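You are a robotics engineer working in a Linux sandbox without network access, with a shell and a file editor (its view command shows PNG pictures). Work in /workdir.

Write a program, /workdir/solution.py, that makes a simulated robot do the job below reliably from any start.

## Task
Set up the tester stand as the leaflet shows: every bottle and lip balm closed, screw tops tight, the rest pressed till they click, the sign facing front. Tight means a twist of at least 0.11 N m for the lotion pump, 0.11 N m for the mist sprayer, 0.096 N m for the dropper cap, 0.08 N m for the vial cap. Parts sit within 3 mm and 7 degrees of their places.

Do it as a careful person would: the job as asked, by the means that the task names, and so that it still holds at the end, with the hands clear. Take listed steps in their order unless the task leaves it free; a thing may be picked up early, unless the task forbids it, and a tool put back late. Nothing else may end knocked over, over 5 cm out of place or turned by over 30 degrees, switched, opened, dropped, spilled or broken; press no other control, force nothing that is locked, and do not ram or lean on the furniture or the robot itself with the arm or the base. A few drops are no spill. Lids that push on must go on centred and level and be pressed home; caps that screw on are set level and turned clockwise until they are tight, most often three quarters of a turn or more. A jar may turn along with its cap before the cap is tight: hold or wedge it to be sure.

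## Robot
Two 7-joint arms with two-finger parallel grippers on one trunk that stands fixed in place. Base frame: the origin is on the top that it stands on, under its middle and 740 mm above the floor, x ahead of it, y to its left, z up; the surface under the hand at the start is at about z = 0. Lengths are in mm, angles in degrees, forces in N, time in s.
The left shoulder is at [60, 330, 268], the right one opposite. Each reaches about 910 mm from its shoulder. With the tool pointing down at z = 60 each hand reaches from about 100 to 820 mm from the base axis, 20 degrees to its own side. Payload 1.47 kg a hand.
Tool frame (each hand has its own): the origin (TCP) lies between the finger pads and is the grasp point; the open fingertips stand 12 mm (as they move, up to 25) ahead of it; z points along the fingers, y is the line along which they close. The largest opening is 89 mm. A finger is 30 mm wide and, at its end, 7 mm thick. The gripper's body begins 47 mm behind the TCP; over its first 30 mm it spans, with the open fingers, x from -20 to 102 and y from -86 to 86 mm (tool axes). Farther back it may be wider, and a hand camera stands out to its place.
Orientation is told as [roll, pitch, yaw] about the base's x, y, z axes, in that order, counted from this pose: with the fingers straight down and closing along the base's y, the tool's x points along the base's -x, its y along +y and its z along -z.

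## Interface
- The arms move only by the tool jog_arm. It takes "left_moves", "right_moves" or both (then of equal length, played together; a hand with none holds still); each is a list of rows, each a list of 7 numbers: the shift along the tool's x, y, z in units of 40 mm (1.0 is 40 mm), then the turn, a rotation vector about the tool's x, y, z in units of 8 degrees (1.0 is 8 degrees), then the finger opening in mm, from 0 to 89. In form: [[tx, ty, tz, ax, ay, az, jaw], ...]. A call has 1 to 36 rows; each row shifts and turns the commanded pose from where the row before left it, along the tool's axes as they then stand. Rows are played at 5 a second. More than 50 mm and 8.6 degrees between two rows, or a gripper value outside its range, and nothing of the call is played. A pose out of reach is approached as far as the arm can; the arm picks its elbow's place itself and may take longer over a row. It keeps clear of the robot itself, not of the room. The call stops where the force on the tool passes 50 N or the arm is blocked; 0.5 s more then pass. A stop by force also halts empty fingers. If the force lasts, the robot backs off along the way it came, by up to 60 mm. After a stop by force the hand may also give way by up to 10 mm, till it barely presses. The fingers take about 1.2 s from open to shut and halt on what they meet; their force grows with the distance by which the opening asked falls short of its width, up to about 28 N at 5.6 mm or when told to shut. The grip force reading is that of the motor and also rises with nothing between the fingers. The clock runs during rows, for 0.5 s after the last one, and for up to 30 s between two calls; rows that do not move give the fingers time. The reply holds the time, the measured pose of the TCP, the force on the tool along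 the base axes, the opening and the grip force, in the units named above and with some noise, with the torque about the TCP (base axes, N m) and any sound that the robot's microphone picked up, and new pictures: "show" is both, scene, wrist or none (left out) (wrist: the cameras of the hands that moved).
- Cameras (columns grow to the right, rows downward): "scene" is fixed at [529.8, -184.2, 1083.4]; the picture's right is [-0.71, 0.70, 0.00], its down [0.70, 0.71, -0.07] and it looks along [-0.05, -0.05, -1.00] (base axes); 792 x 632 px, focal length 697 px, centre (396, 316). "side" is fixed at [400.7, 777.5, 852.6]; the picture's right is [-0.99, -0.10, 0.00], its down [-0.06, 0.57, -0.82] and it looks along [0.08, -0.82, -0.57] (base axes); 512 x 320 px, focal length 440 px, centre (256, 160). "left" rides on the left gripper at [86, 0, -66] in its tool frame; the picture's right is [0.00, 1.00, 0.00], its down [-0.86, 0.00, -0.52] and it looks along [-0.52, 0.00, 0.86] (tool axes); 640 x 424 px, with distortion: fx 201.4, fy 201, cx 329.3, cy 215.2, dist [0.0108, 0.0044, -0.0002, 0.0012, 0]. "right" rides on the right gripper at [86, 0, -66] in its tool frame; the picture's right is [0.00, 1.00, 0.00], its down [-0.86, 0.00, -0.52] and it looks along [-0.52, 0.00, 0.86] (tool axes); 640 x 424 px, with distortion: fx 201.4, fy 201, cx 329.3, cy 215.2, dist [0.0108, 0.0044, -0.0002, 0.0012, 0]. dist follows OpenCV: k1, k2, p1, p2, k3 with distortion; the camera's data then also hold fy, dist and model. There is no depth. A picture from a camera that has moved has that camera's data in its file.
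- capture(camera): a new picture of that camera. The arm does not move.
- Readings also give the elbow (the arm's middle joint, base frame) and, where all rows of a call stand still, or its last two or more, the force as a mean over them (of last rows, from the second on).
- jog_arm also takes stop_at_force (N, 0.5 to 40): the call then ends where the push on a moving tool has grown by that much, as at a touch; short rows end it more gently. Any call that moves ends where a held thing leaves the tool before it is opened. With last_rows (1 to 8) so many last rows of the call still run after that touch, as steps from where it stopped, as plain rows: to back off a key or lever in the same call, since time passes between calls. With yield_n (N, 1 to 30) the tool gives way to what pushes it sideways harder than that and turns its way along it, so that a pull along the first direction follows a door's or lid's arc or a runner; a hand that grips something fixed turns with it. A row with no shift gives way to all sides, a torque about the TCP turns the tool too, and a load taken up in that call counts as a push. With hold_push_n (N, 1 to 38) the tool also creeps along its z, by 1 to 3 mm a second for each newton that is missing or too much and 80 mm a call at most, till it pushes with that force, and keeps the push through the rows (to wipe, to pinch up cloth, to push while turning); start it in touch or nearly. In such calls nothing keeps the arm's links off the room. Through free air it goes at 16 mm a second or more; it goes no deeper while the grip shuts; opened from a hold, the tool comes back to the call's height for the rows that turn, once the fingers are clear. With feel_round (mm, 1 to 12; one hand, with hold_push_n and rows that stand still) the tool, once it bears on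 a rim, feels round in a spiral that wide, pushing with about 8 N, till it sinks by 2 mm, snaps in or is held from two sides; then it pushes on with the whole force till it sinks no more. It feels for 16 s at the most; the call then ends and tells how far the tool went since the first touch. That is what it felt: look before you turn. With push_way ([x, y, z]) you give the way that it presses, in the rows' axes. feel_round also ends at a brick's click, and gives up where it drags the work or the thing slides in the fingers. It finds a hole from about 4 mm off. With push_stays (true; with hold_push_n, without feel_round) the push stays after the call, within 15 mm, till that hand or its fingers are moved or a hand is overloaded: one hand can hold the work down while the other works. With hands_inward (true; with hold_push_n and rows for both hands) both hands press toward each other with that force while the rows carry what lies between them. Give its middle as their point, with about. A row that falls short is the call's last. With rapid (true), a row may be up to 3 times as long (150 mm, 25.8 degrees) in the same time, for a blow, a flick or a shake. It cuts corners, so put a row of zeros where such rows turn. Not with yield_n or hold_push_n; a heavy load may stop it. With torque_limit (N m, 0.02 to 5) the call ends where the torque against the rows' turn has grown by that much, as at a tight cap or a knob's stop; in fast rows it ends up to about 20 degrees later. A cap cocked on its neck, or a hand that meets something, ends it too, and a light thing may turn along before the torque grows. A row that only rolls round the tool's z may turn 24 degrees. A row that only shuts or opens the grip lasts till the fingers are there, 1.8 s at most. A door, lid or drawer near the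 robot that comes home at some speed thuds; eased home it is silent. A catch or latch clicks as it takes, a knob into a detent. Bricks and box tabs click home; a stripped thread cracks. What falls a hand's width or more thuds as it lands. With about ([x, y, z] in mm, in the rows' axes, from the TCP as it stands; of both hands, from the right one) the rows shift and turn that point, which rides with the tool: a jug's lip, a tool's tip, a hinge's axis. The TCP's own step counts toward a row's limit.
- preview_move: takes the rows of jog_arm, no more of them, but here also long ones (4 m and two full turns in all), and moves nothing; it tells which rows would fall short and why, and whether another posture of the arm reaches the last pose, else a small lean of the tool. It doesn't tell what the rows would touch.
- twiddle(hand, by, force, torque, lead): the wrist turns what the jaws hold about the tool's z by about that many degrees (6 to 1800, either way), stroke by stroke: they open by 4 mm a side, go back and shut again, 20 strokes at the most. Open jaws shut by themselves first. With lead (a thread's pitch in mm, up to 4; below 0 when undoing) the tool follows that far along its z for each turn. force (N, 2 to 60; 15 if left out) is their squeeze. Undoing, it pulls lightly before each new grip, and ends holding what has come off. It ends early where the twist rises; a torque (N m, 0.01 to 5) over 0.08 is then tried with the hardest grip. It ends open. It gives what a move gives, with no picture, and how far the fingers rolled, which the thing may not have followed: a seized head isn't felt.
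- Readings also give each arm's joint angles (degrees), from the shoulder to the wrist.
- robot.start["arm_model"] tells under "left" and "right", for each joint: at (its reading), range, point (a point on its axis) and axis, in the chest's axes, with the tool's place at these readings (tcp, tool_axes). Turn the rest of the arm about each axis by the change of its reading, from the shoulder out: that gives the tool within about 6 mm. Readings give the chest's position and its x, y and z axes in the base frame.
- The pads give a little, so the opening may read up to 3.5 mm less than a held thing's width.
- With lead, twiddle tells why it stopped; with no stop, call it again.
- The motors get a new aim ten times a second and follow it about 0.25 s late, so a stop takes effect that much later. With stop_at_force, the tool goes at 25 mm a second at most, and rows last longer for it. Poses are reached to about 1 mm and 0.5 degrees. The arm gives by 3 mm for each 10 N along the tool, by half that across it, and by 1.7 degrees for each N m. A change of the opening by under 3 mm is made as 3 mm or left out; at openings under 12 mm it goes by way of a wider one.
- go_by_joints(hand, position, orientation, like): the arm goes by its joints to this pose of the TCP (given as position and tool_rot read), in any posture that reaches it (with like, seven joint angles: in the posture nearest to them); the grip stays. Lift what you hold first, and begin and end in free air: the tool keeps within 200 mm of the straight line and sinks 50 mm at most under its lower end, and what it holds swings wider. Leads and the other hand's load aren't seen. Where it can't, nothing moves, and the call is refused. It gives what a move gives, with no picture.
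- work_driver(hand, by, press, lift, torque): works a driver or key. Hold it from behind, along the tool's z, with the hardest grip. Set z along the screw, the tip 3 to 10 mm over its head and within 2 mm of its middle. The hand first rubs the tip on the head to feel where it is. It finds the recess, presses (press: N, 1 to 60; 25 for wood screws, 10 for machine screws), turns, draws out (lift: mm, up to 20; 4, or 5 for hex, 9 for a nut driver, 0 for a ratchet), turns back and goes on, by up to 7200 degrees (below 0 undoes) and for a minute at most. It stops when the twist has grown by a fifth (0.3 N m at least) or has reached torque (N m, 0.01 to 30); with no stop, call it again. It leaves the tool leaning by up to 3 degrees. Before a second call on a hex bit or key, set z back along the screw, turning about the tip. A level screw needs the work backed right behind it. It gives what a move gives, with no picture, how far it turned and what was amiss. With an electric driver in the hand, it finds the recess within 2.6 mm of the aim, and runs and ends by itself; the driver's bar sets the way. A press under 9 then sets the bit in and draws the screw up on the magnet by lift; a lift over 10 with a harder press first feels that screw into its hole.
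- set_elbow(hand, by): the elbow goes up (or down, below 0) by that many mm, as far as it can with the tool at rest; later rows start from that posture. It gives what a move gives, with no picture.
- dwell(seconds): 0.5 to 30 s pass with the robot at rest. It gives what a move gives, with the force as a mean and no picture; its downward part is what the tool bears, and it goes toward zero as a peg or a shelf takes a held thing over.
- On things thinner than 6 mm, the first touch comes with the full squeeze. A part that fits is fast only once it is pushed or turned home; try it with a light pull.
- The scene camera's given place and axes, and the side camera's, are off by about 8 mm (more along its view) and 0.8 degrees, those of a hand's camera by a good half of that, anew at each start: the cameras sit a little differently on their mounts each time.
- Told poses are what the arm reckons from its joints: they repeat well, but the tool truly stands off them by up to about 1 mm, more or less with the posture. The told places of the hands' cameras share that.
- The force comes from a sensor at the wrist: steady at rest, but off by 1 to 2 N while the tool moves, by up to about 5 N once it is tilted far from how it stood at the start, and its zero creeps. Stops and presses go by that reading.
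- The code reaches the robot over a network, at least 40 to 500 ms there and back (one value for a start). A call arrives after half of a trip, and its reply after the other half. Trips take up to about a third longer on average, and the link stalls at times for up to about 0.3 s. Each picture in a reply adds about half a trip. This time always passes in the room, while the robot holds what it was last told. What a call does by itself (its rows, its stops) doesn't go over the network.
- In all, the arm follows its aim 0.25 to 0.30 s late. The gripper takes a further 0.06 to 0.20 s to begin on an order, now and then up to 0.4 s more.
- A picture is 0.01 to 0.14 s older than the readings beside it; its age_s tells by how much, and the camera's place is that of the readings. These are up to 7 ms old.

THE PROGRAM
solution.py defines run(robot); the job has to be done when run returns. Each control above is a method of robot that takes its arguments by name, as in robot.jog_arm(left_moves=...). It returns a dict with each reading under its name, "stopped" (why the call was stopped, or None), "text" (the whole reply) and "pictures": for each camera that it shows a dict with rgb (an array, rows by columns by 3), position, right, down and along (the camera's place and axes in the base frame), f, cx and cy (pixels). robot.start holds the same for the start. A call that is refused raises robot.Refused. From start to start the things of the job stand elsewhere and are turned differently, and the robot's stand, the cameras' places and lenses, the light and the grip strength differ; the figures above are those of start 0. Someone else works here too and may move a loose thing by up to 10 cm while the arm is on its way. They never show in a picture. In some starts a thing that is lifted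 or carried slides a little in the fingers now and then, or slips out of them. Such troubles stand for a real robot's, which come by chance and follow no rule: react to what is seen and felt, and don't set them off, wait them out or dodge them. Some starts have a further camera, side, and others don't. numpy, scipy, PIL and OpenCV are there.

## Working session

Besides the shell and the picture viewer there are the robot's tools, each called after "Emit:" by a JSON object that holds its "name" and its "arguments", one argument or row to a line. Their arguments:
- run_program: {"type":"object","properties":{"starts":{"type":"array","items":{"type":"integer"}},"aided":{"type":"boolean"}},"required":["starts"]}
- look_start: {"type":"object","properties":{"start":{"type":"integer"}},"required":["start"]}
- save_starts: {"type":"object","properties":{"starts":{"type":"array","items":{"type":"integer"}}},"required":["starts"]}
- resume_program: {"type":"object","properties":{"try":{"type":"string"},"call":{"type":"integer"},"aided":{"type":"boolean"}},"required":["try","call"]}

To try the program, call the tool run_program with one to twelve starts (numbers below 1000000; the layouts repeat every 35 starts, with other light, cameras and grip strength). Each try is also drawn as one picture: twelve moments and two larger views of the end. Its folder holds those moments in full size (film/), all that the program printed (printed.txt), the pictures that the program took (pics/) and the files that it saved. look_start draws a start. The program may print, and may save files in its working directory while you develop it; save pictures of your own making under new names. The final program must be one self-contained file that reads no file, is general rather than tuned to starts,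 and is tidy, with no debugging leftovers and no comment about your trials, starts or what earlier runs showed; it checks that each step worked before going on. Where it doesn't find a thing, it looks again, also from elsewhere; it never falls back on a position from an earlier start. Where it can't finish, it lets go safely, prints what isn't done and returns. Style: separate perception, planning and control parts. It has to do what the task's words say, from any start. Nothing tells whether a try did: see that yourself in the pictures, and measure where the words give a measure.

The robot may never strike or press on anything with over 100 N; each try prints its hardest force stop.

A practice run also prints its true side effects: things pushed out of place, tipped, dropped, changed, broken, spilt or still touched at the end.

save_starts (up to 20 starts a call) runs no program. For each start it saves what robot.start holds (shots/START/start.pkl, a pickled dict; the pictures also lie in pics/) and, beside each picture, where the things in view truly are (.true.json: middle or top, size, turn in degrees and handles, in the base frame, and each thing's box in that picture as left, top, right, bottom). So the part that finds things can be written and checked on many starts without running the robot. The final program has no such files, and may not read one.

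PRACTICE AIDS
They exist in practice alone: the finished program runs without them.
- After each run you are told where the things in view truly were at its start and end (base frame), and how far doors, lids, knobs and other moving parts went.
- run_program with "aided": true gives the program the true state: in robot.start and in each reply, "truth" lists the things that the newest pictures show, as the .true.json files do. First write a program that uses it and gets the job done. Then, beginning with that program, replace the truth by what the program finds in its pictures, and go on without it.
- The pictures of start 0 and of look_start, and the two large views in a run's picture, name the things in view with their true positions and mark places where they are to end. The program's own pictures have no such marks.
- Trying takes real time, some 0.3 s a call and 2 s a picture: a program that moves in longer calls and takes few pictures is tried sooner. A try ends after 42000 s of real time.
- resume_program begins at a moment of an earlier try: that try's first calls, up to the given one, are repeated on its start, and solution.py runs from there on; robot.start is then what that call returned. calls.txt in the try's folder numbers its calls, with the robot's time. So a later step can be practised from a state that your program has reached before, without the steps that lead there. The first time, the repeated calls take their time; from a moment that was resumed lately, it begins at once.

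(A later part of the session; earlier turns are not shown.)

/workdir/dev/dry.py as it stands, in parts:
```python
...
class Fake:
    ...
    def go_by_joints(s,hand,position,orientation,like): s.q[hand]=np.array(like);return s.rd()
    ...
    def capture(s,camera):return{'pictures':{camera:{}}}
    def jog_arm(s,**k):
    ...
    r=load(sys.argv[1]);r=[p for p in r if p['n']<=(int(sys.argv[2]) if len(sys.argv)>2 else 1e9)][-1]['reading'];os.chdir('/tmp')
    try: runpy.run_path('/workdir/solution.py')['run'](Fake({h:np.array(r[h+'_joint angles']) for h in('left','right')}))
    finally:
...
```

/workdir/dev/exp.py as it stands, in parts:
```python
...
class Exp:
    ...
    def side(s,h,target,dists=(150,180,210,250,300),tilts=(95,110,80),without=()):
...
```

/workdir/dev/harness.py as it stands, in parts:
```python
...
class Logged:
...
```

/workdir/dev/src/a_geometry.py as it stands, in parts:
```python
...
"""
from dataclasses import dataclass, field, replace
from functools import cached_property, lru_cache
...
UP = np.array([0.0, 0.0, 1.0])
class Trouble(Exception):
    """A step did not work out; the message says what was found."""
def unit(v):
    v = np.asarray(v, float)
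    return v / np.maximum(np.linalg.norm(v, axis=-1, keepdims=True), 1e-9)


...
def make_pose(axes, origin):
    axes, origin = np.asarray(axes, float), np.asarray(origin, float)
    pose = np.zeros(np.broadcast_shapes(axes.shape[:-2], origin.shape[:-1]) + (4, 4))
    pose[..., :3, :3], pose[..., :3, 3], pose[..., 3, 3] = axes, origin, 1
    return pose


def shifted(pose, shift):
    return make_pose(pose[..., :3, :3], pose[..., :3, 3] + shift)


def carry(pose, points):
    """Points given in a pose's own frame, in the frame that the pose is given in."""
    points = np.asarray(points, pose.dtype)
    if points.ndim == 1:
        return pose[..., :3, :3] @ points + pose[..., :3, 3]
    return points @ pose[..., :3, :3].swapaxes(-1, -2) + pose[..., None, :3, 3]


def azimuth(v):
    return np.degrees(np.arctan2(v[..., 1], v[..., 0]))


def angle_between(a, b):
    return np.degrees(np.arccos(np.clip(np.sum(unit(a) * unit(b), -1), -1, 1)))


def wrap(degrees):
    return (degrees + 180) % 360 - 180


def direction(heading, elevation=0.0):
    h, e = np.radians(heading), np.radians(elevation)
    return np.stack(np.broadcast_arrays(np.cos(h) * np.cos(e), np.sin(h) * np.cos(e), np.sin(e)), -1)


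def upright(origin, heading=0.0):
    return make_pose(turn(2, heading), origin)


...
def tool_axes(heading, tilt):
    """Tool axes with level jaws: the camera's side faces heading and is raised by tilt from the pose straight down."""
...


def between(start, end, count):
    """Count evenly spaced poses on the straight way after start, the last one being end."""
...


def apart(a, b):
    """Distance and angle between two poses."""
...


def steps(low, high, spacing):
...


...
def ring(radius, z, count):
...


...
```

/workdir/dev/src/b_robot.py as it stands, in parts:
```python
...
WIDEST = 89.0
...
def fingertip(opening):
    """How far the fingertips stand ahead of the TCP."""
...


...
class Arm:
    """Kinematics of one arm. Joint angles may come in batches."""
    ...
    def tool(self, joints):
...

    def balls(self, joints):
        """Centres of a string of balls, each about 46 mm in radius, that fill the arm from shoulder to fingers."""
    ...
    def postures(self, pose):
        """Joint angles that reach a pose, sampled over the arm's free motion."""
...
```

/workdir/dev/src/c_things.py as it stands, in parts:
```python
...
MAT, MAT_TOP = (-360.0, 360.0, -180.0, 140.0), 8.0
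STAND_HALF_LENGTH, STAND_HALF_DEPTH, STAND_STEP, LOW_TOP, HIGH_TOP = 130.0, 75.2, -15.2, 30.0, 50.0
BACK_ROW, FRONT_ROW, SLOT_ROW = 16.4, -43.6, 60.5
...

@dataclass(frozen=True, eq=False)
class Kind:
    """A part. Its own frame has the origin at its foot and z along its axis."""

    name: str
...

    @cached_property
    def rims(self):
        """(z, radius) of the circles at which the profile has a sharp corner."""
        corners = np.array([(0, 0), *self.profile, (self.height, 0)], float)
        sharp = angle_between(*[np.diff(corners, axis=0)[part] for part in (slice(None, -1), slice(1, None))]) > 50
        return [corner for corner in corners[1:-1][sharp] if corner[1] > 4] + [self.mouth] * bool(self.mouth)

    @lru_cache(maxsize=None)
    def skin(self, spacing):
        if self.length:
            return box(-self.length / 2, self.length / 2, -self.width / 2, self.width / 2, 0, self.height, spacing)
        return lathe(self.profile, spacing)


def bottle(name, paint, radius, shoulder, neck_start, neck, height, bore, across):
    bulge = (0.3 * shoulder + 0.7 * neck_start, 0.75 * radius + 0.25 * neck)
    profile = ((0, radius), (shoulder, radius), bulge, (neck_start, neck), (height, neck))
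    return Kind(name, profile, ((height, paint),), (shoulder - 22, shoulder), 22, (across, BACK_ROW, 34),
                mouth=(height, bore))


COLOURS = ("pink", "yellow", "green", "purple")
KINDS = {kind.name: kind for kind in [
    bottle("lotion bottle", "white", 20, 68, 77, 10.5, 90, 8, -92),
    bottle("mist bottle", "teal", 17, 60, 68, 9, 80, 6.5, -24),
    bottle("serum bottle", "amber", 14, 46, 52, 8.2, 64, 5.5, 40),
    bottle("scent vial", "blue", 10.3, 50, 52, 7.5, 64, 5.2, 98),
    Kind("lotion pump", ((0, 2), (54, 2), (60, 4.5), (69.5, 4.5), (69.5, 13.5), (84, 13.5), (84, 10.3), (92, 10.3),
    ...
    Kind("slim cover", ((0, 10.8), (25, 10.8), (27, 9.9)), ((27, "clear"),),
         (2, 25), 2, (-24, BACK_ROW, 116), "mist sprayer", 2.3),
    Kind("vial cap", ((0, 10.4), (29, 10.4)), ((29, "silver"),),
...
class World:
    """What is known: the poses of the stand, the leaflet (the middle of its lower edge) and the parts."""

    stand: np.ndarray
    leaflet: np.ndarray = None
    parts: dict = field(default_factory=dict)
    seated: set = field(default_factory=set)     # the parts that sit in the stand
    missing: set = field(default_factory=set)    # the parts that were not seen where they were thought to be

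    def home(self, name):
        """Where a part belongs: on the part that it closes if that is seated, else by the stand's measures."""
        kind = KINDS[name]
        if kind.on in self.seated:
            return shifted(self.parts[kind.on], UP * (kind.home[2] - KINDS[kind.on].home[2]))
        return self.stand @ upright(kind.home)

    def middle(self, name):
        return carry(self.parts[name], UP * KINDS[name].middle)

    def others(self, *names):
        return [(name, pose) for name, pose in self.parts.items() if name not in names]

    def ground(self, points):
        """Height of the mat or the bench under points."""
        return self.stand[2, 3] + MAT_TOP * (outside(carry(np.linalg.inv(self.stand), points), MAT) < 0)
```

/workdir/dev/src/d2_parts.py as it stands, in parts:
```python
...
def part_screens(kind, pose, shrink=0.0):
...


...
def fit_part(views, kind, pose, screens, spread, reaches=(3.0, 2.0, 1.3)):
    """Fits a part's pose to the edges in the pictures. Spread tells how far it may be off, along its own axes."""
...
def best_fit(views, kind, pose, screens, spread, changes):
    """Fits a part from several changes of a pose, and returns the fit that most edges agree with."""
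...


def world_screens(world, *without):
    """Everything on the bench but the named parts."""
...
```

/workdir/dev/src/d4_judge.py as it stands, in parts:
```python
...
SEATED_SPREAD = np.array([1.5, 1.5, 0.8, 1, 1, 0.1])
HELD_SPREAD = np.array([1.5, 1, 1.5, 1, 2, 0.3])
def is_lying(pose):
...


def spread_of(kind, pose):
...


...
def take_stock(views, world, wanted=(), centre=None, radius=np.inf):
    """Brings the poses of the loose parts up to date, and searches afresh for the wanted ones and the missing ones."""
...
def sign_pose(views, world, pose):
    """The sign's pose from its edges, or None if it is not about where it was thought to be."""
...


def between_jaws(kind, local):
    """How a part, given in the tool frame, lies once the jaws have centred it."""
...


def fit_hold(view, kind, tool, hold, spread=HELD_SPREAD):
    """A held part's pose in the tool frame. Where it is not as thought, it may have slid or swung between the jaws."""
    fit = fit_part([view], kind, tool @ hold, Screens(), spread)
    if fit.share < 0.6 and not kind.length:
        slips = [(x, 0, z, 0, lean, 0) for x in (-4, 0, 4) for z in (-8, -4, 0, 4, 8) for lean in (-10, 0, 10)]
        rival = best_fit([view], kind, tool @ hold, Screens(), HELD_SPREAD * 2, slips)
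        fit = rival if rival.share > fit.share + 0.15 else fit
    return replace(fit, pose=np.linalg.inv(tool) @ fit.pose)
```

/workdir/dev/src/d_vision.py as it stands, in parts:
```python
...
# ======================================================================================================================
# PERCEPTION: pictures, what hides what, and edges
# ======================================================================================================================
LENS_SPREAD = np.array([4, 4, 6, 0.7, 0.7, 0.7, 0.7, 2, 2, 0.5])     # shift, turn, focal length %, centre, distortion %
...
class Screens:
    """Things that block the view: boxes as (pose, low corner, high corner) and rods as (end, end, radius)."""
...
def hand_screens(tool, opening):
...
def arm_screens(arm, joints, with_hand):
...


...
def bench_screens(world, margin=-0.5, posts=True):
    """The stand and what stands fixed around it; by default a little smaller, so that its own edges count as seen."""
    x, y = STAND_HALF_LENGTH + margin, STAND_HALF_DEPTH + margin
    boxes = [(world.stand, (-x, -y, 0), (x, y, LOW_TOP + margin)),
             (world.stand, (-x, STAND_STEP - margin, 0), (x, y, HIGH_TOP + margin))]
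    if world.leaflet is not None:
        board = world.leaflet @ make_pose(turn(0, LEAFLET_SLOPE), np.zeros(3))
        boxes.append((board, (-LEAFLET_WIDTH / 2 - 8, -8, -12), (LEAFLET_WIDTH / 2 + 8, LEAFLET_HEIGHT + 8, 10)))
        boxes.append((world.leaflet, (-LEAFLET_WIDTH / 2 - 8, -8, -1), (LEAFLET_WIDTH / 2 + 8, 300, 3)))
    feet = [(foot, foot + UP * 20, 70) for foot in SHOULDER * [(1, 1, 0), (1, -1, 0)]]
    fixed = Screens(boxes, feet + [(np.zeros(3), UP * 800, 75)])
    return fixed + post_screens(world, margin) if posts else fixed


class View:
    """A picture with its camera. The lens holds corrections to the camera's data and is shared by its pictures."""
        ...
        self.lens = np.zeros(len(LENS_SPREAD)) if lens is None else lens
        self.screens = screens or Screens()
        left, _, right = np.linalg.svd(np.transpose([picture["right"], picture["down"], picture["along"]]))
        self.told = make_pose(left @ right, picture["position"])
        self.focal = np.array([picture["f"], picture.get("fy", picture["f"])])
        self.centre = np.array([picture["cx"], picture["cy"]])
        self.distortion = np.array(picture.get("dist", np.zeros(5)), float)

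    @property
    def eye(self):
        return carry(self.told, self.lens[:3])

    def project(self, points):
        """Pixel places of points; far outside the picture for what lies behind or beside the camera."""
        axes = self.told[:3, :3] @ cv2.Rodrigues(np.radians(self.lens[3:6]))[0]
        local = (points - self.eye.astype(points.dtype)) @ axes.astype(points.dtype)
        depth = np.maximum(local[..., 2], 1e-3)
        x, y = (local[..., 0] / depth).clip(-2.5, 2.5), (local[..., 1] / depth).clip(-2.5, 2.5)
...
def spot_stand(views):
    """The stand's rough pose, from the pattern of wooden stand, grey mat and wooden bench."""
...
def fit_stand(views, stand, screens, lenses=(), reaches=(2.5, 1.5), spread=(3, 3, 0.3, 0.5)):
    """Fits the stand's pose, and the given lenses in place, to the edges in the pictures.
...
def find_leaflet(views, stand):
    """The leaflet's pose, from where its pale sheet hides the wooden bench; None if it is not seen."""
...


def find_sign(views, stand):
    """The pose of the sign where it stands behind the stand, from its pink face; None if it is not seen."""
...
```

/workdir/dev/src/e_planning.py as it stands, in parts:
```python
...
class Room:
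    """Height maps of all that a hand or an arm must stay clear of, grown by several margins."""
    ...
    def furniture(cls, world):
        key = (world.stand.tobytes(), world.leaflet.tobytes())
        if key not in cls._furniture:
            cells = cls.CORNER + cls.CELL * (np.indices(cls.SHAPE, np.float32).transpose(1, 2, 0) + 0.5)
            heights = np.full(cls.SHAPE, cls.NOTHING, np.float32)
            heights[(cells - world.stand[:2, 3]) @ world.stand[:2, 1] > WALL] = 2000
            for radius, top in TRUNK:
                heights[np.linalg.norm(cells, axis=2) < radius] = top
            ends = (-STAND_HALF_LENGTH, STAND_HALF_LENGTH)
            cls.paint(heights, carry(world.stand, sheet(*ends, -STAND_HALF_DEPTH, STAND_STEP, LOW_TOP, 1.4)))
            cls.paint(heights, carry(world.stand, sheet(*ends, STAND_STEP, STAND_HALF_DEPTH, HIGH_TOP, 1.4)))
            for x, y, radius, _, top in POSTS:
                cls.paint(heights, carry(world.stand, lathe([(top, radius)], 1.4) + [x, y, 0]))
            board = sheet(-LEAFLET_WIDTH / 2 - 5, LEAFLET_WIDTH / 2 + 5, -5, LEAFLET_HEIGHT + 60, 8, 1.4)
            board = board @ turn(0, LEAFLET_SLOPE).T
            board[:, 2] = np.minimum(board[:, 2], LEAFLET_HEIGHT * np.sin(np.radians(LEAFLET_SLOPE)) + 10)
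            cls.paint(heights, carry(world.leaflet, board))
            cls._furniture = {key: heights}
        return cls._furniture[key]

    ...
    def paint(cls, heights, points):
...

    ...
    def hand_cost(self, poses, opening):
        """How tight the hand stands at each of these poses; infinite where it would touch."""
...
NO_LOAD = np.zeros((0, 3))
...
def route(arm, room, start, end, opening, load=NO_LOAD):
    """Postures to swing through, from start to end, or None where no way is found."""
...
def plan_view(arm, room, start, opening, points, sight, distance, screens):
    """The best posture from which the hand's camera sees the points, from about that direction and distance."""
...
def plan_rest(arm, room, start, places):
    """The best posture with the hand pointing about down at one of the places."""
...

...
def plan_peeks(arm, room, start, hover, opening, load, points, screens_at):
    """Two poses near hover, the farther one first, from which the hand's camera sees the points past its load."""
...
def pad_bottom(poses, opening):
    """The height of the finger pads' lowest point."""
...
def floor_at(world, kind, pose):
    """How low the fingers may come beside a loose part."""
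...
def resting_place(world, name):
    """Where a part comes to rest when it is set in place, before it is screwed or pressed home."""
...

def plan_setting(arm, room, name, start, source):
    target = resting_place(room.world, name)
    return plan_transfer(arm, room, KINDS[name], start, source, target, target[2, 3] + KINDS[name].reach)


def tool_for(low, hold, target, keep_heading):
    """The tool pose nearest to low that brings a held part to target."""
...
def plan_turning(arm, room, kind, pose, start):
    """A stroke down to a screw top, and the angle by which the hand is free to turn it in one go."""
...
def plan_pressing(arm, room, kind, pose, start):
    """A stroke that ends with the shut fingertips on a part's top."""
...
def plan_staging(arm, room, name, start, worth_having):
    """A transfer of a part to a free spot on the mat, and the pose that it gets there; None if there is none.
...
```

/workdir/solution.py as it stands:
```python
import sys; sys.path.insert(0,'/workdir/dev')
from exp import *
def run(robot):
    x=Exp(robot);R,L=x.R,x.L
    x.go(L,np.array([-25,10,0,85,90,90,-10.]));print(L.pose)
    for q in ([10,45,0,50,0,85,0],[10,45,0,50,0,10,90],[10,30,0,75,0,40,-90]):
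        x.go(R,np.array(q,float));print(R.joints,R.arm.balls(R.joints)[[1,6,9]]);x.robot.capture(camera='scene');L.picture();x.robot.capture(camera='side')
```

```bash
cd /workdir/dev/src
python - <<'EOF'
import re
p='c_things.py';s=open(p).read()
s=s.replace('''

@dataclass
class World:''','''

@lru_cache(maxsize=None)
def stack(name, raised=0.0):
    """A part in its place, or raised above it, as one body with all that it sits on. The part's own foot is its origin."""
    kind = KINDS[name]
    if not kind.on:
        return kind
    base = stack(kind.on)
    below = np.array(base.profile) - [kind.home[2] + raised - KINDS[kind.on].home[2], 0]
    skirt = next(i for i, (z, radius) in enumerate(kind.profile) if radius >= np.interp(z, *below.T))
    cut = kind.profile[skirt][0]
    profile = [*map(tuple, below[below[:, 0] < cut]), (cut, np.interp(cut, *below.T)), *kind.profile[skirt:]]
    return replace(kind, profile=tuple(profile), mouth=())


@dataclass
class World:''')
s=s.replace('''        corners = np.array([(0, 0), *self.profile, (self.height, 0)], float)''','''        corners = np.array([(self.profile[0][0], 0), *self.profile, (self.height, 0)], float)''')
s=s.replace('''    missing: set = field(default_factory=set)    # the parts that were not seen where they were thought to be
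''','''    closed: set = field(default_factory=set)     # those of them that are screwed tight or pressed home
    missing: set = field(default_factory=set)    # the parts that were not seen where they were thought to be
''')
open(p,'w').write(s)

p='d_vision.py';s=open(p).read()
s=s.replace('''    @property
    def eye(self):''','''    def seen_from(self, frame, screens):
        """The same picture, with the camera's place given in another frame."""
        view = copy(self)
        view.told, view.screens = np.linalg.inv(frame) @ self.told, screens
        return view

    @property
    def eye(self):''')
open(p,'w').write(s)
p='a_geometry.py';s=open(p).read()
s=s.replace('from dataclasses import','from copy import copy\nfrom dataclasses import')
open(p,'w').write(s)

p='d4_judge.py';s=open(p).read()
i=s.index('def fit_hold')
s=s[:i]+'''def fit_hold(views, kind, hold, spread=HELD_SPREAD):
    """Fits a held part's pose to views in the tool frame. If it is not as thought, it may have slid or swung."""
    fit = fit_part(views, kind, hold, Screens(), spread)
    if fit.share < 0.6 and not kind.length:
        slips = [(x, 0, z, 0, lean, 0) for x in (-4, 0, 4) for z in (-8, -4, 0, 4, 8) for lean in (-10, 0, 10)]
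        rival = best_fit(views, kind, hold, Screens(), HELD_SPREAD * 2, slips)
        fit = rival if rival.share > fit.share + 0.15 else fit
    return fit


def fit_seated(views, world, name):
    """Fits the pose of a part in the stand, together with what it sits on."""
    names, raised = [name], 0.0 if name in world.closed else KINDS[name].travel
    while KINDS[names[-1]].on:
        names.append(KINDS[names[-1]].on)
    fit = fit_part(views, stack(name, raised), world.parts[name], world_screens(world, *names), SEATED_SPREAD)
    return replace(fit, pose=make_pose(world.stand[:3, :3], fit.pose[:3, 3]) if KINDS[name].length == 0 else fit.pose)
'''
open(p,'w').write(s)

p='e_planning.py';s=open(p).read()
s=s.replace('''        key = (world.stand.tobytes(), world.leaflet.tobytes())''','''        key = np.round(world.stand, 1).tobytes(), np.asarray(world.leaflet, float).tobytes()''')
s=s.replace('''            cls.paint(heights, carry(world.leaflet, board))
''','''            if world.leaflet is not None:
                cls.paint(heights, carry(world.leaflet, board))
''')
open(p,'w').write(s)
EOF
cat > f_control.py <<'EOF'
from e_planning import *
# ======================================================================================================================
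# CONTROL: one hand
# ======================================================================================================================


class Hand:
    """Commands for one arm and its gripper, their latest readings, and what the fingers hold."""

    ROW_SHIFT, ROW_TURN, MOST_ROWS = 40.0, 8.0, 36
    GIVE = np.array([0.25, 0.25, 0.62])          # mm by which the arm gives for each newton
    SPLAY = 0.35                                 # mm that a pushing tool strays outward for each mm that it gives

    def __init__(self, robot, side):
        self.robot, self.side, self.arm = robot, side, Arm(side)
        self.reading = robot.start
        self.jaw = min(self.width, WIDEST)
        self.lens = np.zeros(len(LENS_SPREAD))
        self.held, self.hold = None, None        # a part's kind, and its pose in the tool frame
        self.strain = np.zeros(3)                # how far the commanded pose has been pushed past the true one
        self.rise_to = None                      # the height of free air, while the hand is down among things
        self.clicks = 0

    def read(self, name):
        return np.array(self.reading[f"{self.side}_{name}"], float)

    @property
    def pose(self):
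        axes = Rotation.from_euler("xyz", self.read("tool_rot"), degrees=True).as_matrix() @ tool_axes(180.0, 0.0)
        return make_pose(axes, self.read("position"))

    @property
    def height(self):
        return self.read("position")[2]

    @property
    def joints(self):
        return self.read("joint angles")

    @property
    def force(self):
        return self.read("contact_force")

    @property
    def width(self):
        return float(self.read("grip_width"))

    @property
    def opening(self):
        return round(self.width)

    @property
    def stopped(self):
        return self.reading["stopped"]

    @property
    def load(self):
        return carry(self.hold, self.held.skin(8)) if self.held else NO_LOAD

    def grips(self, kind):
        return -3.6 < self.width - kind.width < 1.5

    def play(self, poses, jaw=None, rest=0, **options):
        """Jogs through the poses, one row each, and then rests for some rows."""
        self.jaw = self.jaw if jaw is None else float(np.clip(jaw, 0, WIDEST))
        rows, last = [], self.pose
        for pose in poses:
            step = np.linalg.inv(last) @ pose
            swing = Rotation.from_matrix(step[:3, :3]).as_rotvec(degrees=True)
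            rows.append([*(step[:3, 3] / self.ROW_SHIFT).tolist(), *(swing / self.ROW_TURN).tolist(), self.jaw])
            last = pose
        rows += [[0.0] * 6 + [self.jaw]] * rest
        self.reading = self.robot.jog_arm(**{f"{self.side}_moves": rows}, **options)
        heard = self.reading["text"].partition("heard:")[2].partition("\n")[0]
        self.clicks += "snap" in heard or "click" in heard
        if self.stopped:
            self.strain = np.zeros(3)

    def move(self, pose, jaw=None, pace=30.0, rest=0, **options):
        """Goes straight to a pose, at most pace mm a row."""
        distance, angle = apart(self.pose, pose)
        count = min(int(max(distance / pace, angle / self.ROW_TURN)) + 1, self.MOST_ROWS - rest)
        self.play(between(self.pose, pose, count), jaw, rest, **options)

    def glide(self, pose, **options):
        """Goes straight to a pose through what should be free air."""
        self.move(pose, **options)
        if self.stopped or apart(self.pose, pose)[0] > 4:
            raise Trouble(f"the {self.side} hand did not get where it was sent ({self.stopped or 'it fell short'})")

    def feel_down(self, pose, pace=0.7, force=3.0):
        """Creeps towards a pose till it touches something. Returns by how much it stayed above the pose."""
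        self.move(pose, pace=pace, stop_at_force=force)
        return self.height - pose[2, 3]

    def roll(self, by, lead=0.0, pace=8.0, **options):
        """Turns the tool about its own axis, following a thread with that lead. Returns how far it turned."""
        start, angles = self.pose, steps(0, by, max(pace, abs(by) / self.MOST_ROWS + 0.01))[1:]
        self.play(start @ upright(UP * lead * angles[:, None] / 360, angles), **options)
        return by / 2 + wrap(azimuth(start[:3, :3].T @ self.pose[:3, 0]) - by / 2)

    def bear_down(self, force, tare):
        """Corrects the push, so that it is straight down and of that force; tare is the force read with no push."""
        shift = (self.force - tare - UP * force) * self.GIVE
        shift += self.SPLAY * shift[2] * unit((self.pose[:3, 3] - self.arm.shoulder) * [1, 1, 0])
        self.strain = self.strain + shift
        self.move(shifted(self.pose, shift), pace=3.0, rest=3)

    def ease_off(self):
        if self.strain.any():
            strain, self.strain = self.strain, np.zeros(3)
            self.move(shifted(self.pose, -strain), pace=10.0, rest=1)

    def set_jaw(self, opening):
        if abs(opening - self.jaw) >= 3:
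            self.play([], opening, rest=1)

    def rise(self):
        """Goes straight up into free air."""
        self.ease_off()
        if self.rise_to is not None and self.rise_to > self.height + 2:
            self.move(shifted(self.pose, UP * (self.rise_to - self.height)))
        self.rise_to = None

    def swing(self, postures):
        """Swings the joints through the postures. Returns False, and notes it, where the robot refuses one."""
        for joints in postures:
            pose = self.arm.tool(joints)
            angles = Rotation.from_matrix(pose[:3, :3] @ tool_axes(180.0, 0.0).T).as_euler("xyz", degrees=True)
            try:
                self.reading = self.robot.go_by_joints(hand=self.side, position=pose[:3, 3].tolist(),
                                                       orientation=angles.tolist(), like=joints.tolist())
            except self.robot.Refused:
                self.arm.refused.append(joints)
                return False
            if self.stopped:
                raise Trouble(f"the {self.side} arm was stopped on its way ({self.stopped})")
        return True


# ======================================================================================================================
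# CONTROL: both arms in free air
# ======================================================================================================================


class Rig:
    """The two hands and the world that they move in. One hand works while the other is parked."""

    PARKING = {"left": ((560, -380, 250), (600, -300, 300)), "right": ((-40, 130, 300), (-120, 100, 320))}

    def __init__(self, robot):
        self.robot, self.world = robot, None
        self.left, self.right = Hand(robot, "left"), Hand(robot, "right")
        self.parked = set()

    def other(self, hand):
        return self.left if hand is self.right else self.right

    def room(self, hand, without=(), extra=(), blanket=Room.NOTHING):
        other = self.other(hand)
        return Room(self.world, [*self.world.others(*without), *extra], other.arm.balls(other.joints), blanket)

    def as_view(self, camera, picture):
        """A picture that was taken just now, with the parts of the robot that hide things in it."""
        lens, screens = None, Screens()
        for hand in (self.left, self.right):
            screens += arm_screens(hand.arm, hand.joints, with_hand=hand.side != camera)
            if hand.held:
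                screens += part_screens(hand.held, hand.pose @ hand.hold, -1.0)
            if hand.side == camera:
                lens, screens = hand.lens, screens + hand_screens(hand.pose, hand.width)
        return View(picture, lens, screens)

    def view(self, camera):
        return self.as_view(camera, self.robot.capture(camera=camera)["pictures"][camera])

    def travel(self, hand, joints, room=None):
        """Swings an arm to a posture, around all that is in the way."""
        hand.rise()
        self.parked.discard(hand.side)
        room = room or self.room(hand)
        for _ in range(3):
            way = route(hand.arm, room, hand.joints, joints, hand.opening, hand.load)
            if way is None:
                break
            if hand.swing(way):
                return
        raise Trouble(f"the {hand.side} arm finds no free way")

    def approach(self, hand, stroke):
        """Brings a hand to the top of a stroke."""
        if not hand.held:
            hand.rise()
            hand.set_jaw(stroke.opening)
        self.travel(hand, stroke.joints)
        hand.rise_to = stroke.high[2, 3]

    def park(self, hand):
        if hand.side not in self.parked:
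            hand.rise()
            room = self.room(hand)
            joints = plan_rest(hand.arm, room, hand.joints, carry(self.world.stand, self.PARKING[hand.side]))
            if joints is None:
                raise Trouble(f"there is no room to park the {hand.side} arm")
            self.travel(hand, joints, room)
            self.parked.add(hand.side)
EOF
cat > g_scout.py <<'EOF'
from f_control import *
# ======================================================================================================================
# CONTROL: looking for things
# ======================================================================================================================


class Scout:
    """Moves the hands' cameras about to keep the world up to date."""

    ROUNDS = ({"left": ((210, -50), (330, -60), (350, 110)),
               "right": ((-320, -20), (-170, -20), (-20, -40), (120, 0), (240, 60))},
              {"left": ((420, 10), (290, 150), (270, -130)),
               "right": ((-390, 90), (-250, -130), (-230, 110), (-60, -140), (90, -140), (170, 130))})
    OVER_PARTS, OVER_LEAFLET = 120.0, 280.0

    def __init__(self, rig):
        self.rig = rig

    @property
    def world(self):
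        return self.rig.world

    def look_at(self, hand, points, sights, distance, room, screens=Screens()):
        """Views of the points from about these directions; those that cannot be had are left out."""
        views = []
        for sight in sights:
            joints = plan_view(hand.arm, room, hand.joints, hand.opening, points, sight, distance, screens)
            try:
                if joints is not None:
                    self.rig.travel(hand, joints, room)
                    views.append(self.rig.view(hand.side))
            except Trouble as trouble:
                print(f"A view is left out: {trouble}.")
        return views

    def look_down(self, hand, spots):
        """Views from well above spots on the bench."""
        room = self.rig.room(hand, blanket=self.OVER_LEAFLET if self.world.leaflet is None else self.OVER_PARTS)
        return [view for spot in spots for view in self.look_at(hand, spot[None], [-UP], 250.0, room)]

    def look_round(self, spots):
        """Views of the whole bench."""
        views = []
        for hand in (self.rig.left, self.rig.right):
            if hand is self.rig.right or self.world.parts:
                self.rig.park(self.rig.other(hand))
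            views += self.look_down(hand, carry(self.world.stand, [(x, y, MAT_TOP) for x, y in spots[hand.side]]))
        return views

    def first_glance(self):
        """Finds the stand roughly in the first pictures, or else in new ones from higher up."""
        rig = self.rig
        views = [rig.as_view(camera, picture) for camera, picture in rig.robot.start["pictures"].items()]
        for _ in range(3):
            stand = spot_stand(views)
            if stand is not None:
                return World(stand, find_leaflet(views, stand))
            for hand in (rig.left, rig.right):
                hand.glide(shifted(hand.pose, UP * 50))
            views = [rig.view(camera) for camera in ("scene", "left", "right")]
        raise Trouble("the stand is not to be seen")

    def survey(self):
        """Finds the stand, the leaflet and the parts, and calibrates the hands' cameras on the stand's edges."""
        world = self.rig.world = self.first_glance()
        views, lenses = [], [self.rig.left.lens, self.rig.right.lens]
        for spots in self.ROUNDS:
            views += self.look_round(spots)
            world.stand, share = fit_stand(views, world.stand, Screens(), lenses, (10, 7, 5, 3, 2, 1.5), (15, 15, 0.3, 2))
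            leaflet = find_leaflet(views, world.stand)
            world.leaflet = world.leaflet if leaflet is None else leaflet
            self.find(views, [name for name in KINDS if name not in world.parts])
            print("SURVEY", share, world.missing, {n: carry(np.linalg.inv(world.stand), world.middle(n)).round().tolist() + [round(angle_between(p[:3, 2], UP))] for n, p in world.parts.items()})  # DEBUG
            if share > 0.4 and leaflet is not None and not world.missing:
                return
        if share <= 0.4 or world.leaflet is None:
            raise Trouble("the stand and the leaflet cannot be measured")

    def find(self, views, wanted, centre=None, radius=np.inf):
        """Updates the world from the views, searching them afresh for the wanted parts."""
        world = self.world
        if "sign" in wanted:
            known = [world.parts["sign"]] if "sign" in world.parts else []
            poses = (sign_pose(views, world, pose) for pose in [*known, find_sign(views, world.stand)] if pose is not None)
            pose = next((pose for pose in poses if pose is not None), None)
            world.missing = world.missing - {"sign"} if pose is not None else world.missing | {"sign"}
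            world.parts.update({} if pose is None else {"sign": pose})
        take_stock(views, world, [name for name in wanted if name != "sign"], centre, radius)

    def look_closely(self, hand, name):
        """Views of a loose part from two sides; of a lying part, towards its two ends."""
        world, kind = self.world, KINDS[name]
        pose, middle = world.parts[name], world.middle(name)
        across = pose[:3, 1] if kind.length else pose[:3, 2] if is_lying(pose) else np.cross(UP, middle - hand.arm.shoulder)
        sights = [direction(azimuth(side * across), -55.0) for side in (1, -1)]
        distance = 150.0 if kind.height < 35 or is_lying(pose) else 200.0
        points = carry(pose, kind.skin(12))
        return self.look_at(hand, points, sights, distance, self.rig.room(hand), world_screens(world, name))

    def search(self, names):
        """Looks for missing parts: first around where they were, then all over the bench."""
        world, hand = self.world, self.rig.right
        for name in names:
            if name in world.missing and name in world.parts:
                centre = world.middle(name) * [1, 1, 0]
                self.rig.park(self.rig.left)
                self.find(self.look_down(hand, centre + ring(70, MAT_TOP, 3)), [name], centre, 160)
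        for spots in self.ROUNDS:
            if world.missing & set(names):
                self.find(self.look_round(spots), list(world.missing))

    def locate(self, hand, name):
        """Makes sure where a loose part is and how it lies."""
        for _ in range(3):
            self.search([name])
            if name in self.world.missing:
                break
            self.rig.park(self.rig.other(hand))
            before = self.world.middle(name)
            self.find(self.look_closely(hand, name), [name], before, 60)
            print("LOCATE", name, self.world.missing, carry(np.linalg.inv(self.world.stand), self.world.middle(name)), self.world.middle(name) - before, self.world.parts[name][:3, 2].round(2).tolist())  # DEBUG
            if name not in self.world.missing:
                return
        raise Trouble(f"the {name} is not to be found")
EOF
cat > h_skills.py <<'EOF'
from g_scout import *
# ======================================================================================================================
# CONTROL: taking, setting, screwing and pressing
# ======================================================================================================================


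class Skills:
    """What a hand does with one part. Each skill checks its own result and raises Trouble where that is amiss."""

    NEAR = 28.0                                  # the height above a grip from which the last look is taken
    LEAD, TURNING_PUSH, HARDEST_PRESS = 3.0, 17.0, 42.0

    def __init__(self, rig):
        self.rig = rig

    @property
    def world(self):
        return self.rig.world

    def sight(self, views, name):
        """Corrects a loose part's pose from new views, and makes sure that it has not been moved away."""
        world, kind = self.world, KINDS[name]
        pose = world.parts[name]
        fit = fit_part(views, kind, pose, world_screens(world, name), spread_of(kind, pose))
        last = fit_part(views[-1:], kind, fit.pose, world_screens(world, name), np.full(6, 0.1), reaches=(1.3,))
        print("SIGHT", name, f"{fit.share:.2f} {last.share:.2f} n{last.count} d{fit.doubt:.2f}", carry(fit.pose, UP * kind.middle) - world.middle(name))  # DEBUG
        if last.count > 15 and last.share < 0.35:
            raise Trouble(f"the {name} is no longer where it was")
        world.parts[name] = fit.pose

    def grip_pose(self, name, transfer):
        """Where the tool has to be to take a part as planned, now that its pose is known better."""
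        kind, pose = KINDS[name], self.world.parts[name]
        low = tool_for(transfer.pick.low, transfer.hold, pose, keep_heading=kind.length > 0)
        return shifted(low, UP * max(floor_at(self.world, kind, pose) - pad_bottom(low, kind.width), 0))

    def pick(self, hand, name, transfer):
        rig, world, kind, stroke = self.rig, self.world, KINDS[name], transfer.pick
        rig.approach(hand, stroke)
        views = [rig.view(hand.side)]
        self.sight(views, name)
        hand.glide(shifted(self.grip_pose(name, transfer), UP * self.NEAR))
        views.append(rig.view(hand.side))
        self.sight(views, name)
        low = self.grip_pose(name, transfer)
        if not np.isfinite(rig.room(hand).hand_cost(shifted(low, UP * 0.5)[None], stroke.opening)[0]):
            raise Trouble(f"there is no room for the fingers at the {name}")
        hand.glide(shifted(low, UP * (self.NEAR - 6)))
        if hand.feel_down(low, pace=3.0, force=4.0) > 2.5:
            raise Trouble(f"the fingers met something on their way down to the {name}")
        hand.set_jaw(0)
        if not hand.grips(kind):
            width = hand.width
            hand.set_jaw(stroke.opening)
            raise Trouble(f"the fingers closed to {width:.0f} mm where the {name} should be")
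        source = world.parts.pop(name)
        hand.held, hand.hold = kind, between_jaws(kind, np.linalg.inv(hand.pose) @ source)
        hand.rise()
        self.check_grip(hand)
        spread = np.minimum(HELD_SPREAD, [0.5, 9, 9, 9, 9, 9] if is_lying(source) else [9, 9, 0.5, 9, 9, 9])
        self.measure_hold(hand, [self.in_hand(hand, rig.view(hand.side))], spread)

    def check_grip(self, hand):
        """Makes sure that the part is still between the fingers."""
        if not hand.grips(hand.held):
            name, hand.held = hand.held.name, None
            self.world.missing.add(name)
            raise Trouble(f"the {name} slipped out of the fingers")

    @staticmethod
    def in_hand(hand, view):
        return view.seen_from(hand.pose, hand_screens(np.eye(4), hand.width))

    @staticmethod
    def measure_hold(hand, views, spread=HELD_SPREAD):
        fit = fit_hold(views, hand.held, hand.hold, spread)
        print("HOLD", f"{fit.share:.2f} n{fit.count} d{fit.doubt:.2f}", fit.pose[:3, 3] - hand.hold[:3, 3], f"{angle_between(fit.pose[:3, 2], hand.hold[:3, 2]):.1f}")  # DEBUG
        hand.hold = fit.pose

    def let_go(self, hand, opening):
        """Opens the fingers on a part that rests on something, and withdraws."""
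        self.world.parts[hand.held.name] = hand.pose @ hand.hold
        hand.held = None
        hand.set_jaw(opening)
        hand.rise()

    def lay_down(self, hand, stroke, pose):
        """Leaves the held part loose, at about that pose."""
        kind = hand.held
        self.rig.approach(hand, stroke)
        self.check_grip(hand)
        low = tool_for(stroke.low, hand.hold, pose, keep_heading=kind.length > 0)
        hand.move(shifted(low, UP * 12), pace=5.0, stop_at_force=4.0)
        if not hand.stopped:
            hand.feel_down(shifted(low, -UP * 5))
        self.let_go(hand, stroke.opening)

    def aim(self, hand, stroke):
        """Looks past the held part at its place. Returns the tool pose that sets it there."""
        rig, world, kind = self.rig, self.world, hand.held
        low = tool_for(stroke.low, hand.hold, resting_place(world, kind.name), keep_heading=kind.length > 0)
        depth = entry_depth(kind)
        rim = carry(resting_place(world, kind.name), ring(kind.width / 2, depth, 12))

        def screens_at(pose):
            return (hand_screens(pose, hand.width) + part_screens(kind, pose @ hand.hold) + world_screens(world, kind.on))

        views, held = [], []
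        for pose in plan_peeks(hand.arm, rig.room(hand), hand.joints, shifted(low, UP * (depth + 8)), hand.opening,
                               hand.load, rim, screens_at):
            hand.glide(pose)
            self.check_grip(hand)
            views.append(rig.view(hand.side))
            held.append(self.in_hand(hand, views[-1]))
        self.measure_hold(hand, held)
        if kind.on:
            self.measure_seated(views, kind.on)
        else:
            stand, share = fit_stand(views, world.stand, world_screens(world))
            print("STAND", f"{share:.2f}", stand[:3, 3] - world.stand[:3, 3])  # DEBUG
            if share < 0.3:
                raise Trouble("the stand is not where it was")
            world.stand = stand
        return tool_for(low, hand.hold, resting_place(world, kind.name), keep_heading=kind.length > 0)

    def measure_seated(self, views, name):
        fit = fit_seated(views, self.world, name)
        print("SEATED", name, f"{fit.share:.2f} n{fit.count} d{fit.doubt:.2f}", fit.pose[:3, 3] - self.world.parts[name][:3, 3], carry(np.linalg.inv(self.world.stand), fit.pose[:3, 3]))  # DEBUG
        if fit.share < 0.3:
            raise Trouble(f"the {name} is not seen in its place")
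        self.world.parts[name] = fit.pose

    def insert(self, hand, low):
        """Lowers the held part till it rests in its place. Where it meets a rim, it tries again a little to the side."""
        kind = hand.held
        depth, slack = entry_depth(kind), max(0.45 * engagement(kind), 2.5)
        hand.glide(shifted(low, UP * (depth + 6)))
        for offset in [np.zeros(3), *ring(0.9, 0, 6), *ring(1.8, 0, 9)]:
            aim = shifted(low, offset)
            if offset.any():
                hand.glide(shifted(aim, UP * (hand.height - low[2, 3] + 2.5)), pace=2.0)
            if hand.height - low[2, 3] > 20:
                hand.feel_down(shifted(aim, UP * 18), pace=1.8)
            if not hand.stopped:
                hand.feel_down(shifted(aim, -UP * 6))
            self.check_grip(hand)
            gap = hand.height - low[2, 3]
            print("INSERT", kind.name, offset, f"gap {gap:.1f} foot {(hand.pose @ hand.hold)[2, 3]:.1f}")  # DEBUG
            if not hand.stopped:
                raise Trouble(f"the {kind.name} found nothing to rest on")
            if gap < slack:
                return
        raise Trouble(f"the {kind.name} does not go into its place")

    def set_in_place(self, hand, stroke):
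        rig, world, name = self.rig, self.world, hand.held.name
        rig.approach(hand, stroke)
        self.check_grip(hand)
        low = self.aim(hand, stroke)
        if not np.isfinite(rig.room(hand).hand_cost(low[None], hand.opening)[0]):
            raise Trouble(f"the {name} has shifted too far in the fingers")
        clicks = hand.clicks
        self.insert(hand, low)
        self.let_go(hand, stroke.opening)
        world.parts[name] = resting_place(world, name)
        world.seated.add(name)
        if hand.clicks > clicks and not KINDS[name].twist or not KINDS[name].on:
            self.mark_closed(name)
        try:
            self.measure_seated([rig.view(hand.side)], name)
        except Trouble:
            self.mark_lost(name)
            raise

    def mark_closed(self, name):
        self.world.parts[name] = shifted(self.world.parts[name], -UP * KINDS[name].travel)
        self.world.closed.add(name)

    def mark_lost(self, name):
        self.world.seated.discard(name)
        self.world.closed.discard(name)
        self.world.missing.add(name)

    def come_over(self, hand, name, stroke):
        """Brings the empty hand over a part in the stand. Returns the stroke's low pose, corrected by a look."""
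        before = self.world.parts[name][:3, 3]
        self.rig.approach(hand, stroke)
        hand.glide(shifted(stroke.low, UP * self.NEAR))
        self.measure_seated([self.rig.view(hand.side)], name)
        return shifted(stroke.low, (self.world.parts[name][:3, 3] - before) * [1, 1, 0])

    def screw(self, hand, name):
        """Turns a top till the twist is well over what it needs, pushing down so that its bottle stays put."""
        kind, world = KINDS[name], self.world
        stroke, arc = plan_turning(hand.arm, self.rig.room(hand), kind, world.parts[name], hand.joints)
        low, turned = self.come_over(hand, name, stroke), 0.0
        hand.glide(shifted(low, UP * (self.NEAR - 4)))
        if hand.feel_down(low, pace=3.0, force=4.0) > 2.5:
            raise Trouble(f"the fingers met something on their way down to the {name}")
        while turned < 1300:
            tare = hand.force
            hand.set_jaw(0)
            if not hand.grips(kind):
                raise Trouble(f"the fingers do not find the {name}")
            push = self.TURNING_PUSH + 5 * (turned > 850)
            for share in (0.6, 1.0):
                hand.bear_down(share * push, tare)
            turned += hand.roll(arc, self.LEAD, pace=6.0, torque_limit=1.5 * kind.twist)
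            tight = bool(hand.stopped)
            hand.ease_off()
            print("SCREW", name, round(turned), f"sunk {low[2, 3] - hand.height:.1f}", tight)  # DEBUG
            hand.set_jaw(stroke.opening)
            if tight:
                hand.rise()
                return self.mark_closed(name)
            hand.glide(shifted(low, -UP * min(self.LEAD * turned / 360, kind.travel)) @ upright(np.zeros(3), arc / 2))
            hand.glide(shifted(low, -UP * min(self.LEAD * turned / 360, kind.travel)))
        raise Trouble(f"the {name} does not get tight")

    def press(self, hand, name):
        """Presses a top with the shut fingertips, harder and harder, till it clicks."""
        kind, world = KINDS[name], self.world
        stroke = plan_pressing(hand.arm, self.rig.room(hand, [name]), kind, world.parts[name], hand.joints)
        low = self.come_over(hand, name, stroke)
        hand.glide(shifted(low, UP * 6), rest=2)
        tare, clicks = hand.force, hand.clicks
        first = hand.feel_down(shifted(low, -UP * 8)) - 8
        if not hand.stopped:
            self.mark_lost(name)
            raise Trouble(f"the fingertips do not find the {name}")
        for force in np.arange(10.0, self.HARDEST_PRESS + 1, 8.0):
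            if hand.clicks == clicks:
                hand.bear_down(force, tare)
        hand.ease_off()
        hand.move(shifted(low, UP * (first + 1)))  # DEBUG
        last = hand.feel_down(shifted(low, -UP * 10)) - 10  # DEBUG
        print("PRESS", name, f"first {first:.1f} last {last:.1f} top {hand.height - fingertip(0):.1f}", hand.clicks - clicks)  # DEBUG
        hand.rise()
        if hand.clicks == clicks:
            raise Trouble(f"the {name} does not click")
        self.mark_closed(name)
EOF
cat > i_job.py <<'EOF'
from h_skills import *
# ======================================================================================================================
# THE JOB
# ======================================================================================================================


class Job:
    """The leaflet's steps, in its order."""

    TRIES, AWKWARD = 4, 45.0

    def __init__(self, robot):
        self.rig = Rig(robot)
        self.scout, self.skills = Scout(self.rig), Skills(self.rig)
        self.way_back = None                     # the stroke and the pose with which the held part was taken

    @property
    def world(self):
        return self.rig.world

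    def plan(self, name, source):
        """How the right hand would take a part from source to its place."""
        hand = self.rig.right
        room = self.rig.room(hand, [name], [(name, source), (name, resting_place(self.world, name))])
        return plan_setting(hand.arm, room, name, hand.joints, source)

    def take(self, hand, name, transfer):
        d = lambda st: (round(azimuth(st.low[:3, 0]) - 135), round(np.degrees(np.arcsin(st.low[2, 0]))), st.opening, round(st.cost, 1))  # DEBUG
        print("PLAN", name, f"{transfer.cost:.1f}", transfer.hold[:3, 3], d(transfer.pick), d(transfer.place))  # DEBUG
        self.way_back = transfer.pick, self.world.parts[name]
        self.skills.pick(hand, name, transfer)

    def stage(self, name):
        """Moves a part to where, and turns it to how, it can be taken to its place."""
        def cost_onward(pose):
            transfer = self.plan(name, pose)
            return transfer.cost if transfer else np.inf

        hand = self.rig.right
        staging = plan_staging(hand.arm, self.rig.room(hand), name, hand.joints, cost_onward)
        if not staging:
            raise Trouble(f"the {name} cannot be taken where it is")
        transfer, pose = staging
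        self.take(hand, name, transfer)
        self.skills.lay_down(hand, transfer.place, pose)

    def fetch_and_set(self, name):
        hand = self.rig.right
        for _ in range(3):
            self.scout.locate(hand, name)
            transfer = self.plan(name, self.world.parts[name])
            if transfer:
                self.take(hand, name, transfer)
                return self.skills.set_in_place(hand, transfer.place)
            self.stage(name)
        raise Trouble(f"no way is found to bring the {name} to its place")

    def let_go_safely(self):
        """Puts back what a hand holds, and brings both hands into free air."""
        for hand in (self.rig.left, self.rig.right):
            hand.ease_off()
            try:
                if hand.held:
                    self.skills.lay_down(hand, *self.way_back)
            except Trouble as trouble:
                print(f"Putting back: {trouble}.")
            if not hand.held and hand.rise_to is not None and hand.jaw == 0 and hand.width > 5:
                hand.set_jaw(hand.width + 9)
            hand.rise()

    def do_step(self, name):
        world, kind, hand = self.world, KINDS[name], self.rig.right
        for _ in range(self.TRIES):
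            if name in world.closed or kind.on and kind.on not in world.closed:
                return
            try:
                print("STEP", name)  # DEBUG
                if name not in world.seated:
                    self.fetch_and_set(name)
                if name not in world.closed:
                    (self.skills.screw if kind.twist else self.skills.press)(hand, name)
            except Trouble as trouble:
                print(f"Trouble: {trouble}.")
                self.let_go_safely()

    def carry_out(self):
        self.scout.survey()
        for name in KINDS:
            self.do_step(name)
        self.rig.park(self.rig.right)


def run(robot):
    job = Job(robot)
    try:
        job.carry_out()
    except (Trouble, robot.Refused) as trouble:
        print(f"Giving up: {trouble}.")
        job.let_go_safely()
    undone = [name for name in KINDS if not job.world or name not in job.world.closed]
    print("Not done: " + ", ".join(undone) + "." if undone else "The stand is set up.")
EOF
python - <<'EOF'
p='e_planning.py';s=open(p).read()
s=s.replace('''def plan_setting(''','''def entry_depth(kind):
    """How far a part goes down from where its foot is level with the top of what takes it, till it rests."""
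    if kind.on:
        return KINDS[kind.on].home[2] + KINDS[kind.on].height - kind.home[2] - kind.travel
    return (HIGH_TOP if kind.home[1] > STAND_STEP else LOW_TOP) - kind.home[2]


def engagement(kind):
    """The last part of that way, on which a close fit is needed."""
    return min(entry_depth(kind) - next(z for z, radius in kind.profile if radius > 5), 12.0)


def plan_setting(''')
open(p,'w').write(s)
EOF
cat > ../build.py <<'EOF'
"""python build.py [final]: concatenates src into /workdir/solution.py (with logging and DEBUG lines unless final)."""
import sys,re
order='a_geometry b_robot c_things d_vision d2_parts d3_search d4_judge e_planning f_control g_scout h_skills i_job'.split()
final='final' in sys.argv;out=[]
for n in order:
    t=open(f'/workdir/dev/src/{n}.py').read()
    t=re.sub(r'^from \w+ import \*\n','',t,flags=re.M)
    if final: t=''.join(l for l in t.splitlines(True) if not l.rstrip().endswith('# DEBUG'))
    out.append(t.rstrip('\n'))
s='\n\n\n'.join(out)+'\n'
if not final:
    s+='''

_run = run
def run(robot):
    import sys, traceback, time
    sys.path.insert(0, "/workdir/dev")
    import harness
    r = harness.Logged(robot)
    try:
        _run(r)
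    except Exception:
        traceback.print_exc(file=r.out)
    print("CPU", round(time.process_time()), "WALL", round(time.time() - r.t0), "calls", r.n)
    sys.stdout = r.real
    print("".join(l for l in open("out.txt") if l.startswith(("Trouble", "Not done", "The stand", "Giving", "CPU", "Traceback", "Putting")))[-700:])
'''
open('/workdir/solution.py','w').write(s);print(len(s.splitlines()),'lines')
EOF
cd ..; python build.py; python - <<'EOF'
import sys;sys.path.insert(0,'/workdir/dev/src')
from i_job import *
for n,k in KINDS.items():
    print(n,round(entry_depth(k),1),round(engagement(k),1) if not k.length else '', [tuple(np.round(p,1).tolist()) for p in stack(n).profile] if k.on and 'ap' not in n[-3:] else '')
EOF
```

```text
2562 lines
lotion bottle 16.0 12.0 
mist bottle 16.0 12.0 
serum bottle 16.0 12.0 
scent vial 16.0 12.0 
lotion pump 75.8 6.3 [(-8.0, 20.0), (60.0, 20.0), (66.3, 17.6), (69.0, 10.5), (69.5, 10.5), (69.5, 13.5), (84.0, 13.5), (84.0, 10.3), (92.0, 10.3), (92, 3), (94.5, 3.0), (94.5, 7.5), (107.0, 7.5)]
mist sprayer 64.1 5.6 [(-9.7, 17.0), (50.3, 17.0), (55.9, 15.0), (58.3, 9.0), (58.5, 9.0), (58.5, 12.0), (73, 12), (73.0, 8.7), (82.0, 8.7), (82, 3), (84.5, 3.0), (84.5, 6.3), (97.0, 6.3)]
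dropper cap 50.8 5.8 
roller insert 6.2 6.2 [(-55.5, 10.3), (-5.5, 10.3), (-4.1, 9.6), (-3.5, 7.5), (8.5, 7.5), (8.5, 7.5), (15.5, 7.5), (18, 5), (18.0, 3.5), (21.0, 1.5)]
wide cover 20.7 12.0 [(-92.0, 20.0), (-24.0, 20.0), (-17.7, 17.6), (-15.0, 10.5), (-14.5, 10.5), (-14.5, 13.5), (0.0, 10.3), (0.0, 12.3), (25.0, 12.3), (27.0, 11.4)]
slim cover 22.4 12.0 [(-82.0, 17.0), (-22.0, 17.0), (-16.4, 15.0), (-14.0, 9.0), (-13.8, 9.0), (-13.8, 12.0), (0.7, 12.0), (0.7, 8.7), (9.7, 8.7), (9.7, 3.0), (12.2, 3.0), (12.2, 6.3), (24.7, 6.3), (25.0, 6.3), (25.0, 10.8), (27.0, 9.9)]
vial cap 17.3 12.0 
pink tube 14.0 12.0 
yellow tube 14.0 12.0 
green tube 14.0 12.0 
purple tube 14.0 12.0 
pink cap 10.5 10.5 
yellow cap 10.5 10.5 
green cap 10.5 10.5 
purple cap 10.5 10.5 
sign 16.0  
```

```bash
cd /workdir/dev/src; python - <<'EOF'
p='c_things.py';s=open(p).read()
s=s.replace('(-24, BACK_ROW, 116), "mist sprayer"','(-24, BACK_ROW, 116.7), "mist sprayer"')
s=s.replace('''    cut = kind.profile[skirt][0]
''','''    cut = kind.profile[skirt][0] - 0.01
''')
s=s.replace("if radius >= np.interp(z, *below.T))","if radius >= np.interp(z + 0.01, *below.T))")
open(p,'w').write(s)
EOF
cd ..; python build.py; python - <<'EOF'
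import sys;sys.path.insert(0,'/workdir/dev/src')
from i_job import *
for n in ['slim cover','wide cover','vial cap','pink cap','dropper cap']:
    print(n,[tuple(np.round(p,1).tolist()) for p in stack(n).profile])
EOF
```

```text
2562 lines
slim cover [(-82.7, 17.0), (-22.7, 17.0), (-17.1, 15.0), (-14.7, 9.0), (-14.5, 9.0), (-14.5, 12.0), (-0.0, 12.0), (0.0, 10.8), (25.0, 10.8), (27.0, 9.9)]
wide cover [(-92.0, 20.0), (-24.0, 20.0), (-17.7, 17.6), (-15.0, 10.5), (-14.5, 10.5), (-14.5, 13.5), (-0.0, 13.5), (0.0, 12.3), (25.0, 12.3), (27.0, 11.4)]
vial cap [(-53.0, 10.3), (-3.0, 10.3), (-1.6, 9.6), (-1.0, 7.5), (-0.0, 7.5), (0.0, 10.4), (29.0, 10.4)]
pink cap [(-47.3, 8.4), (-0.3, 8.4), (-0.3, 6.9), (-0.0, 6.9), (0.0, 8.7), (16.0, 8.7)]
dropper cap [(-7.0, 14.0), (39.0, 14.0), (43.2, 12.6), (45.0, 8.2), (45.0, 11.5), (59.5, 11.5), (59.5, 5.8), (65.0, 5.8), (71, 7), (79, 7), (84, 3)]
```

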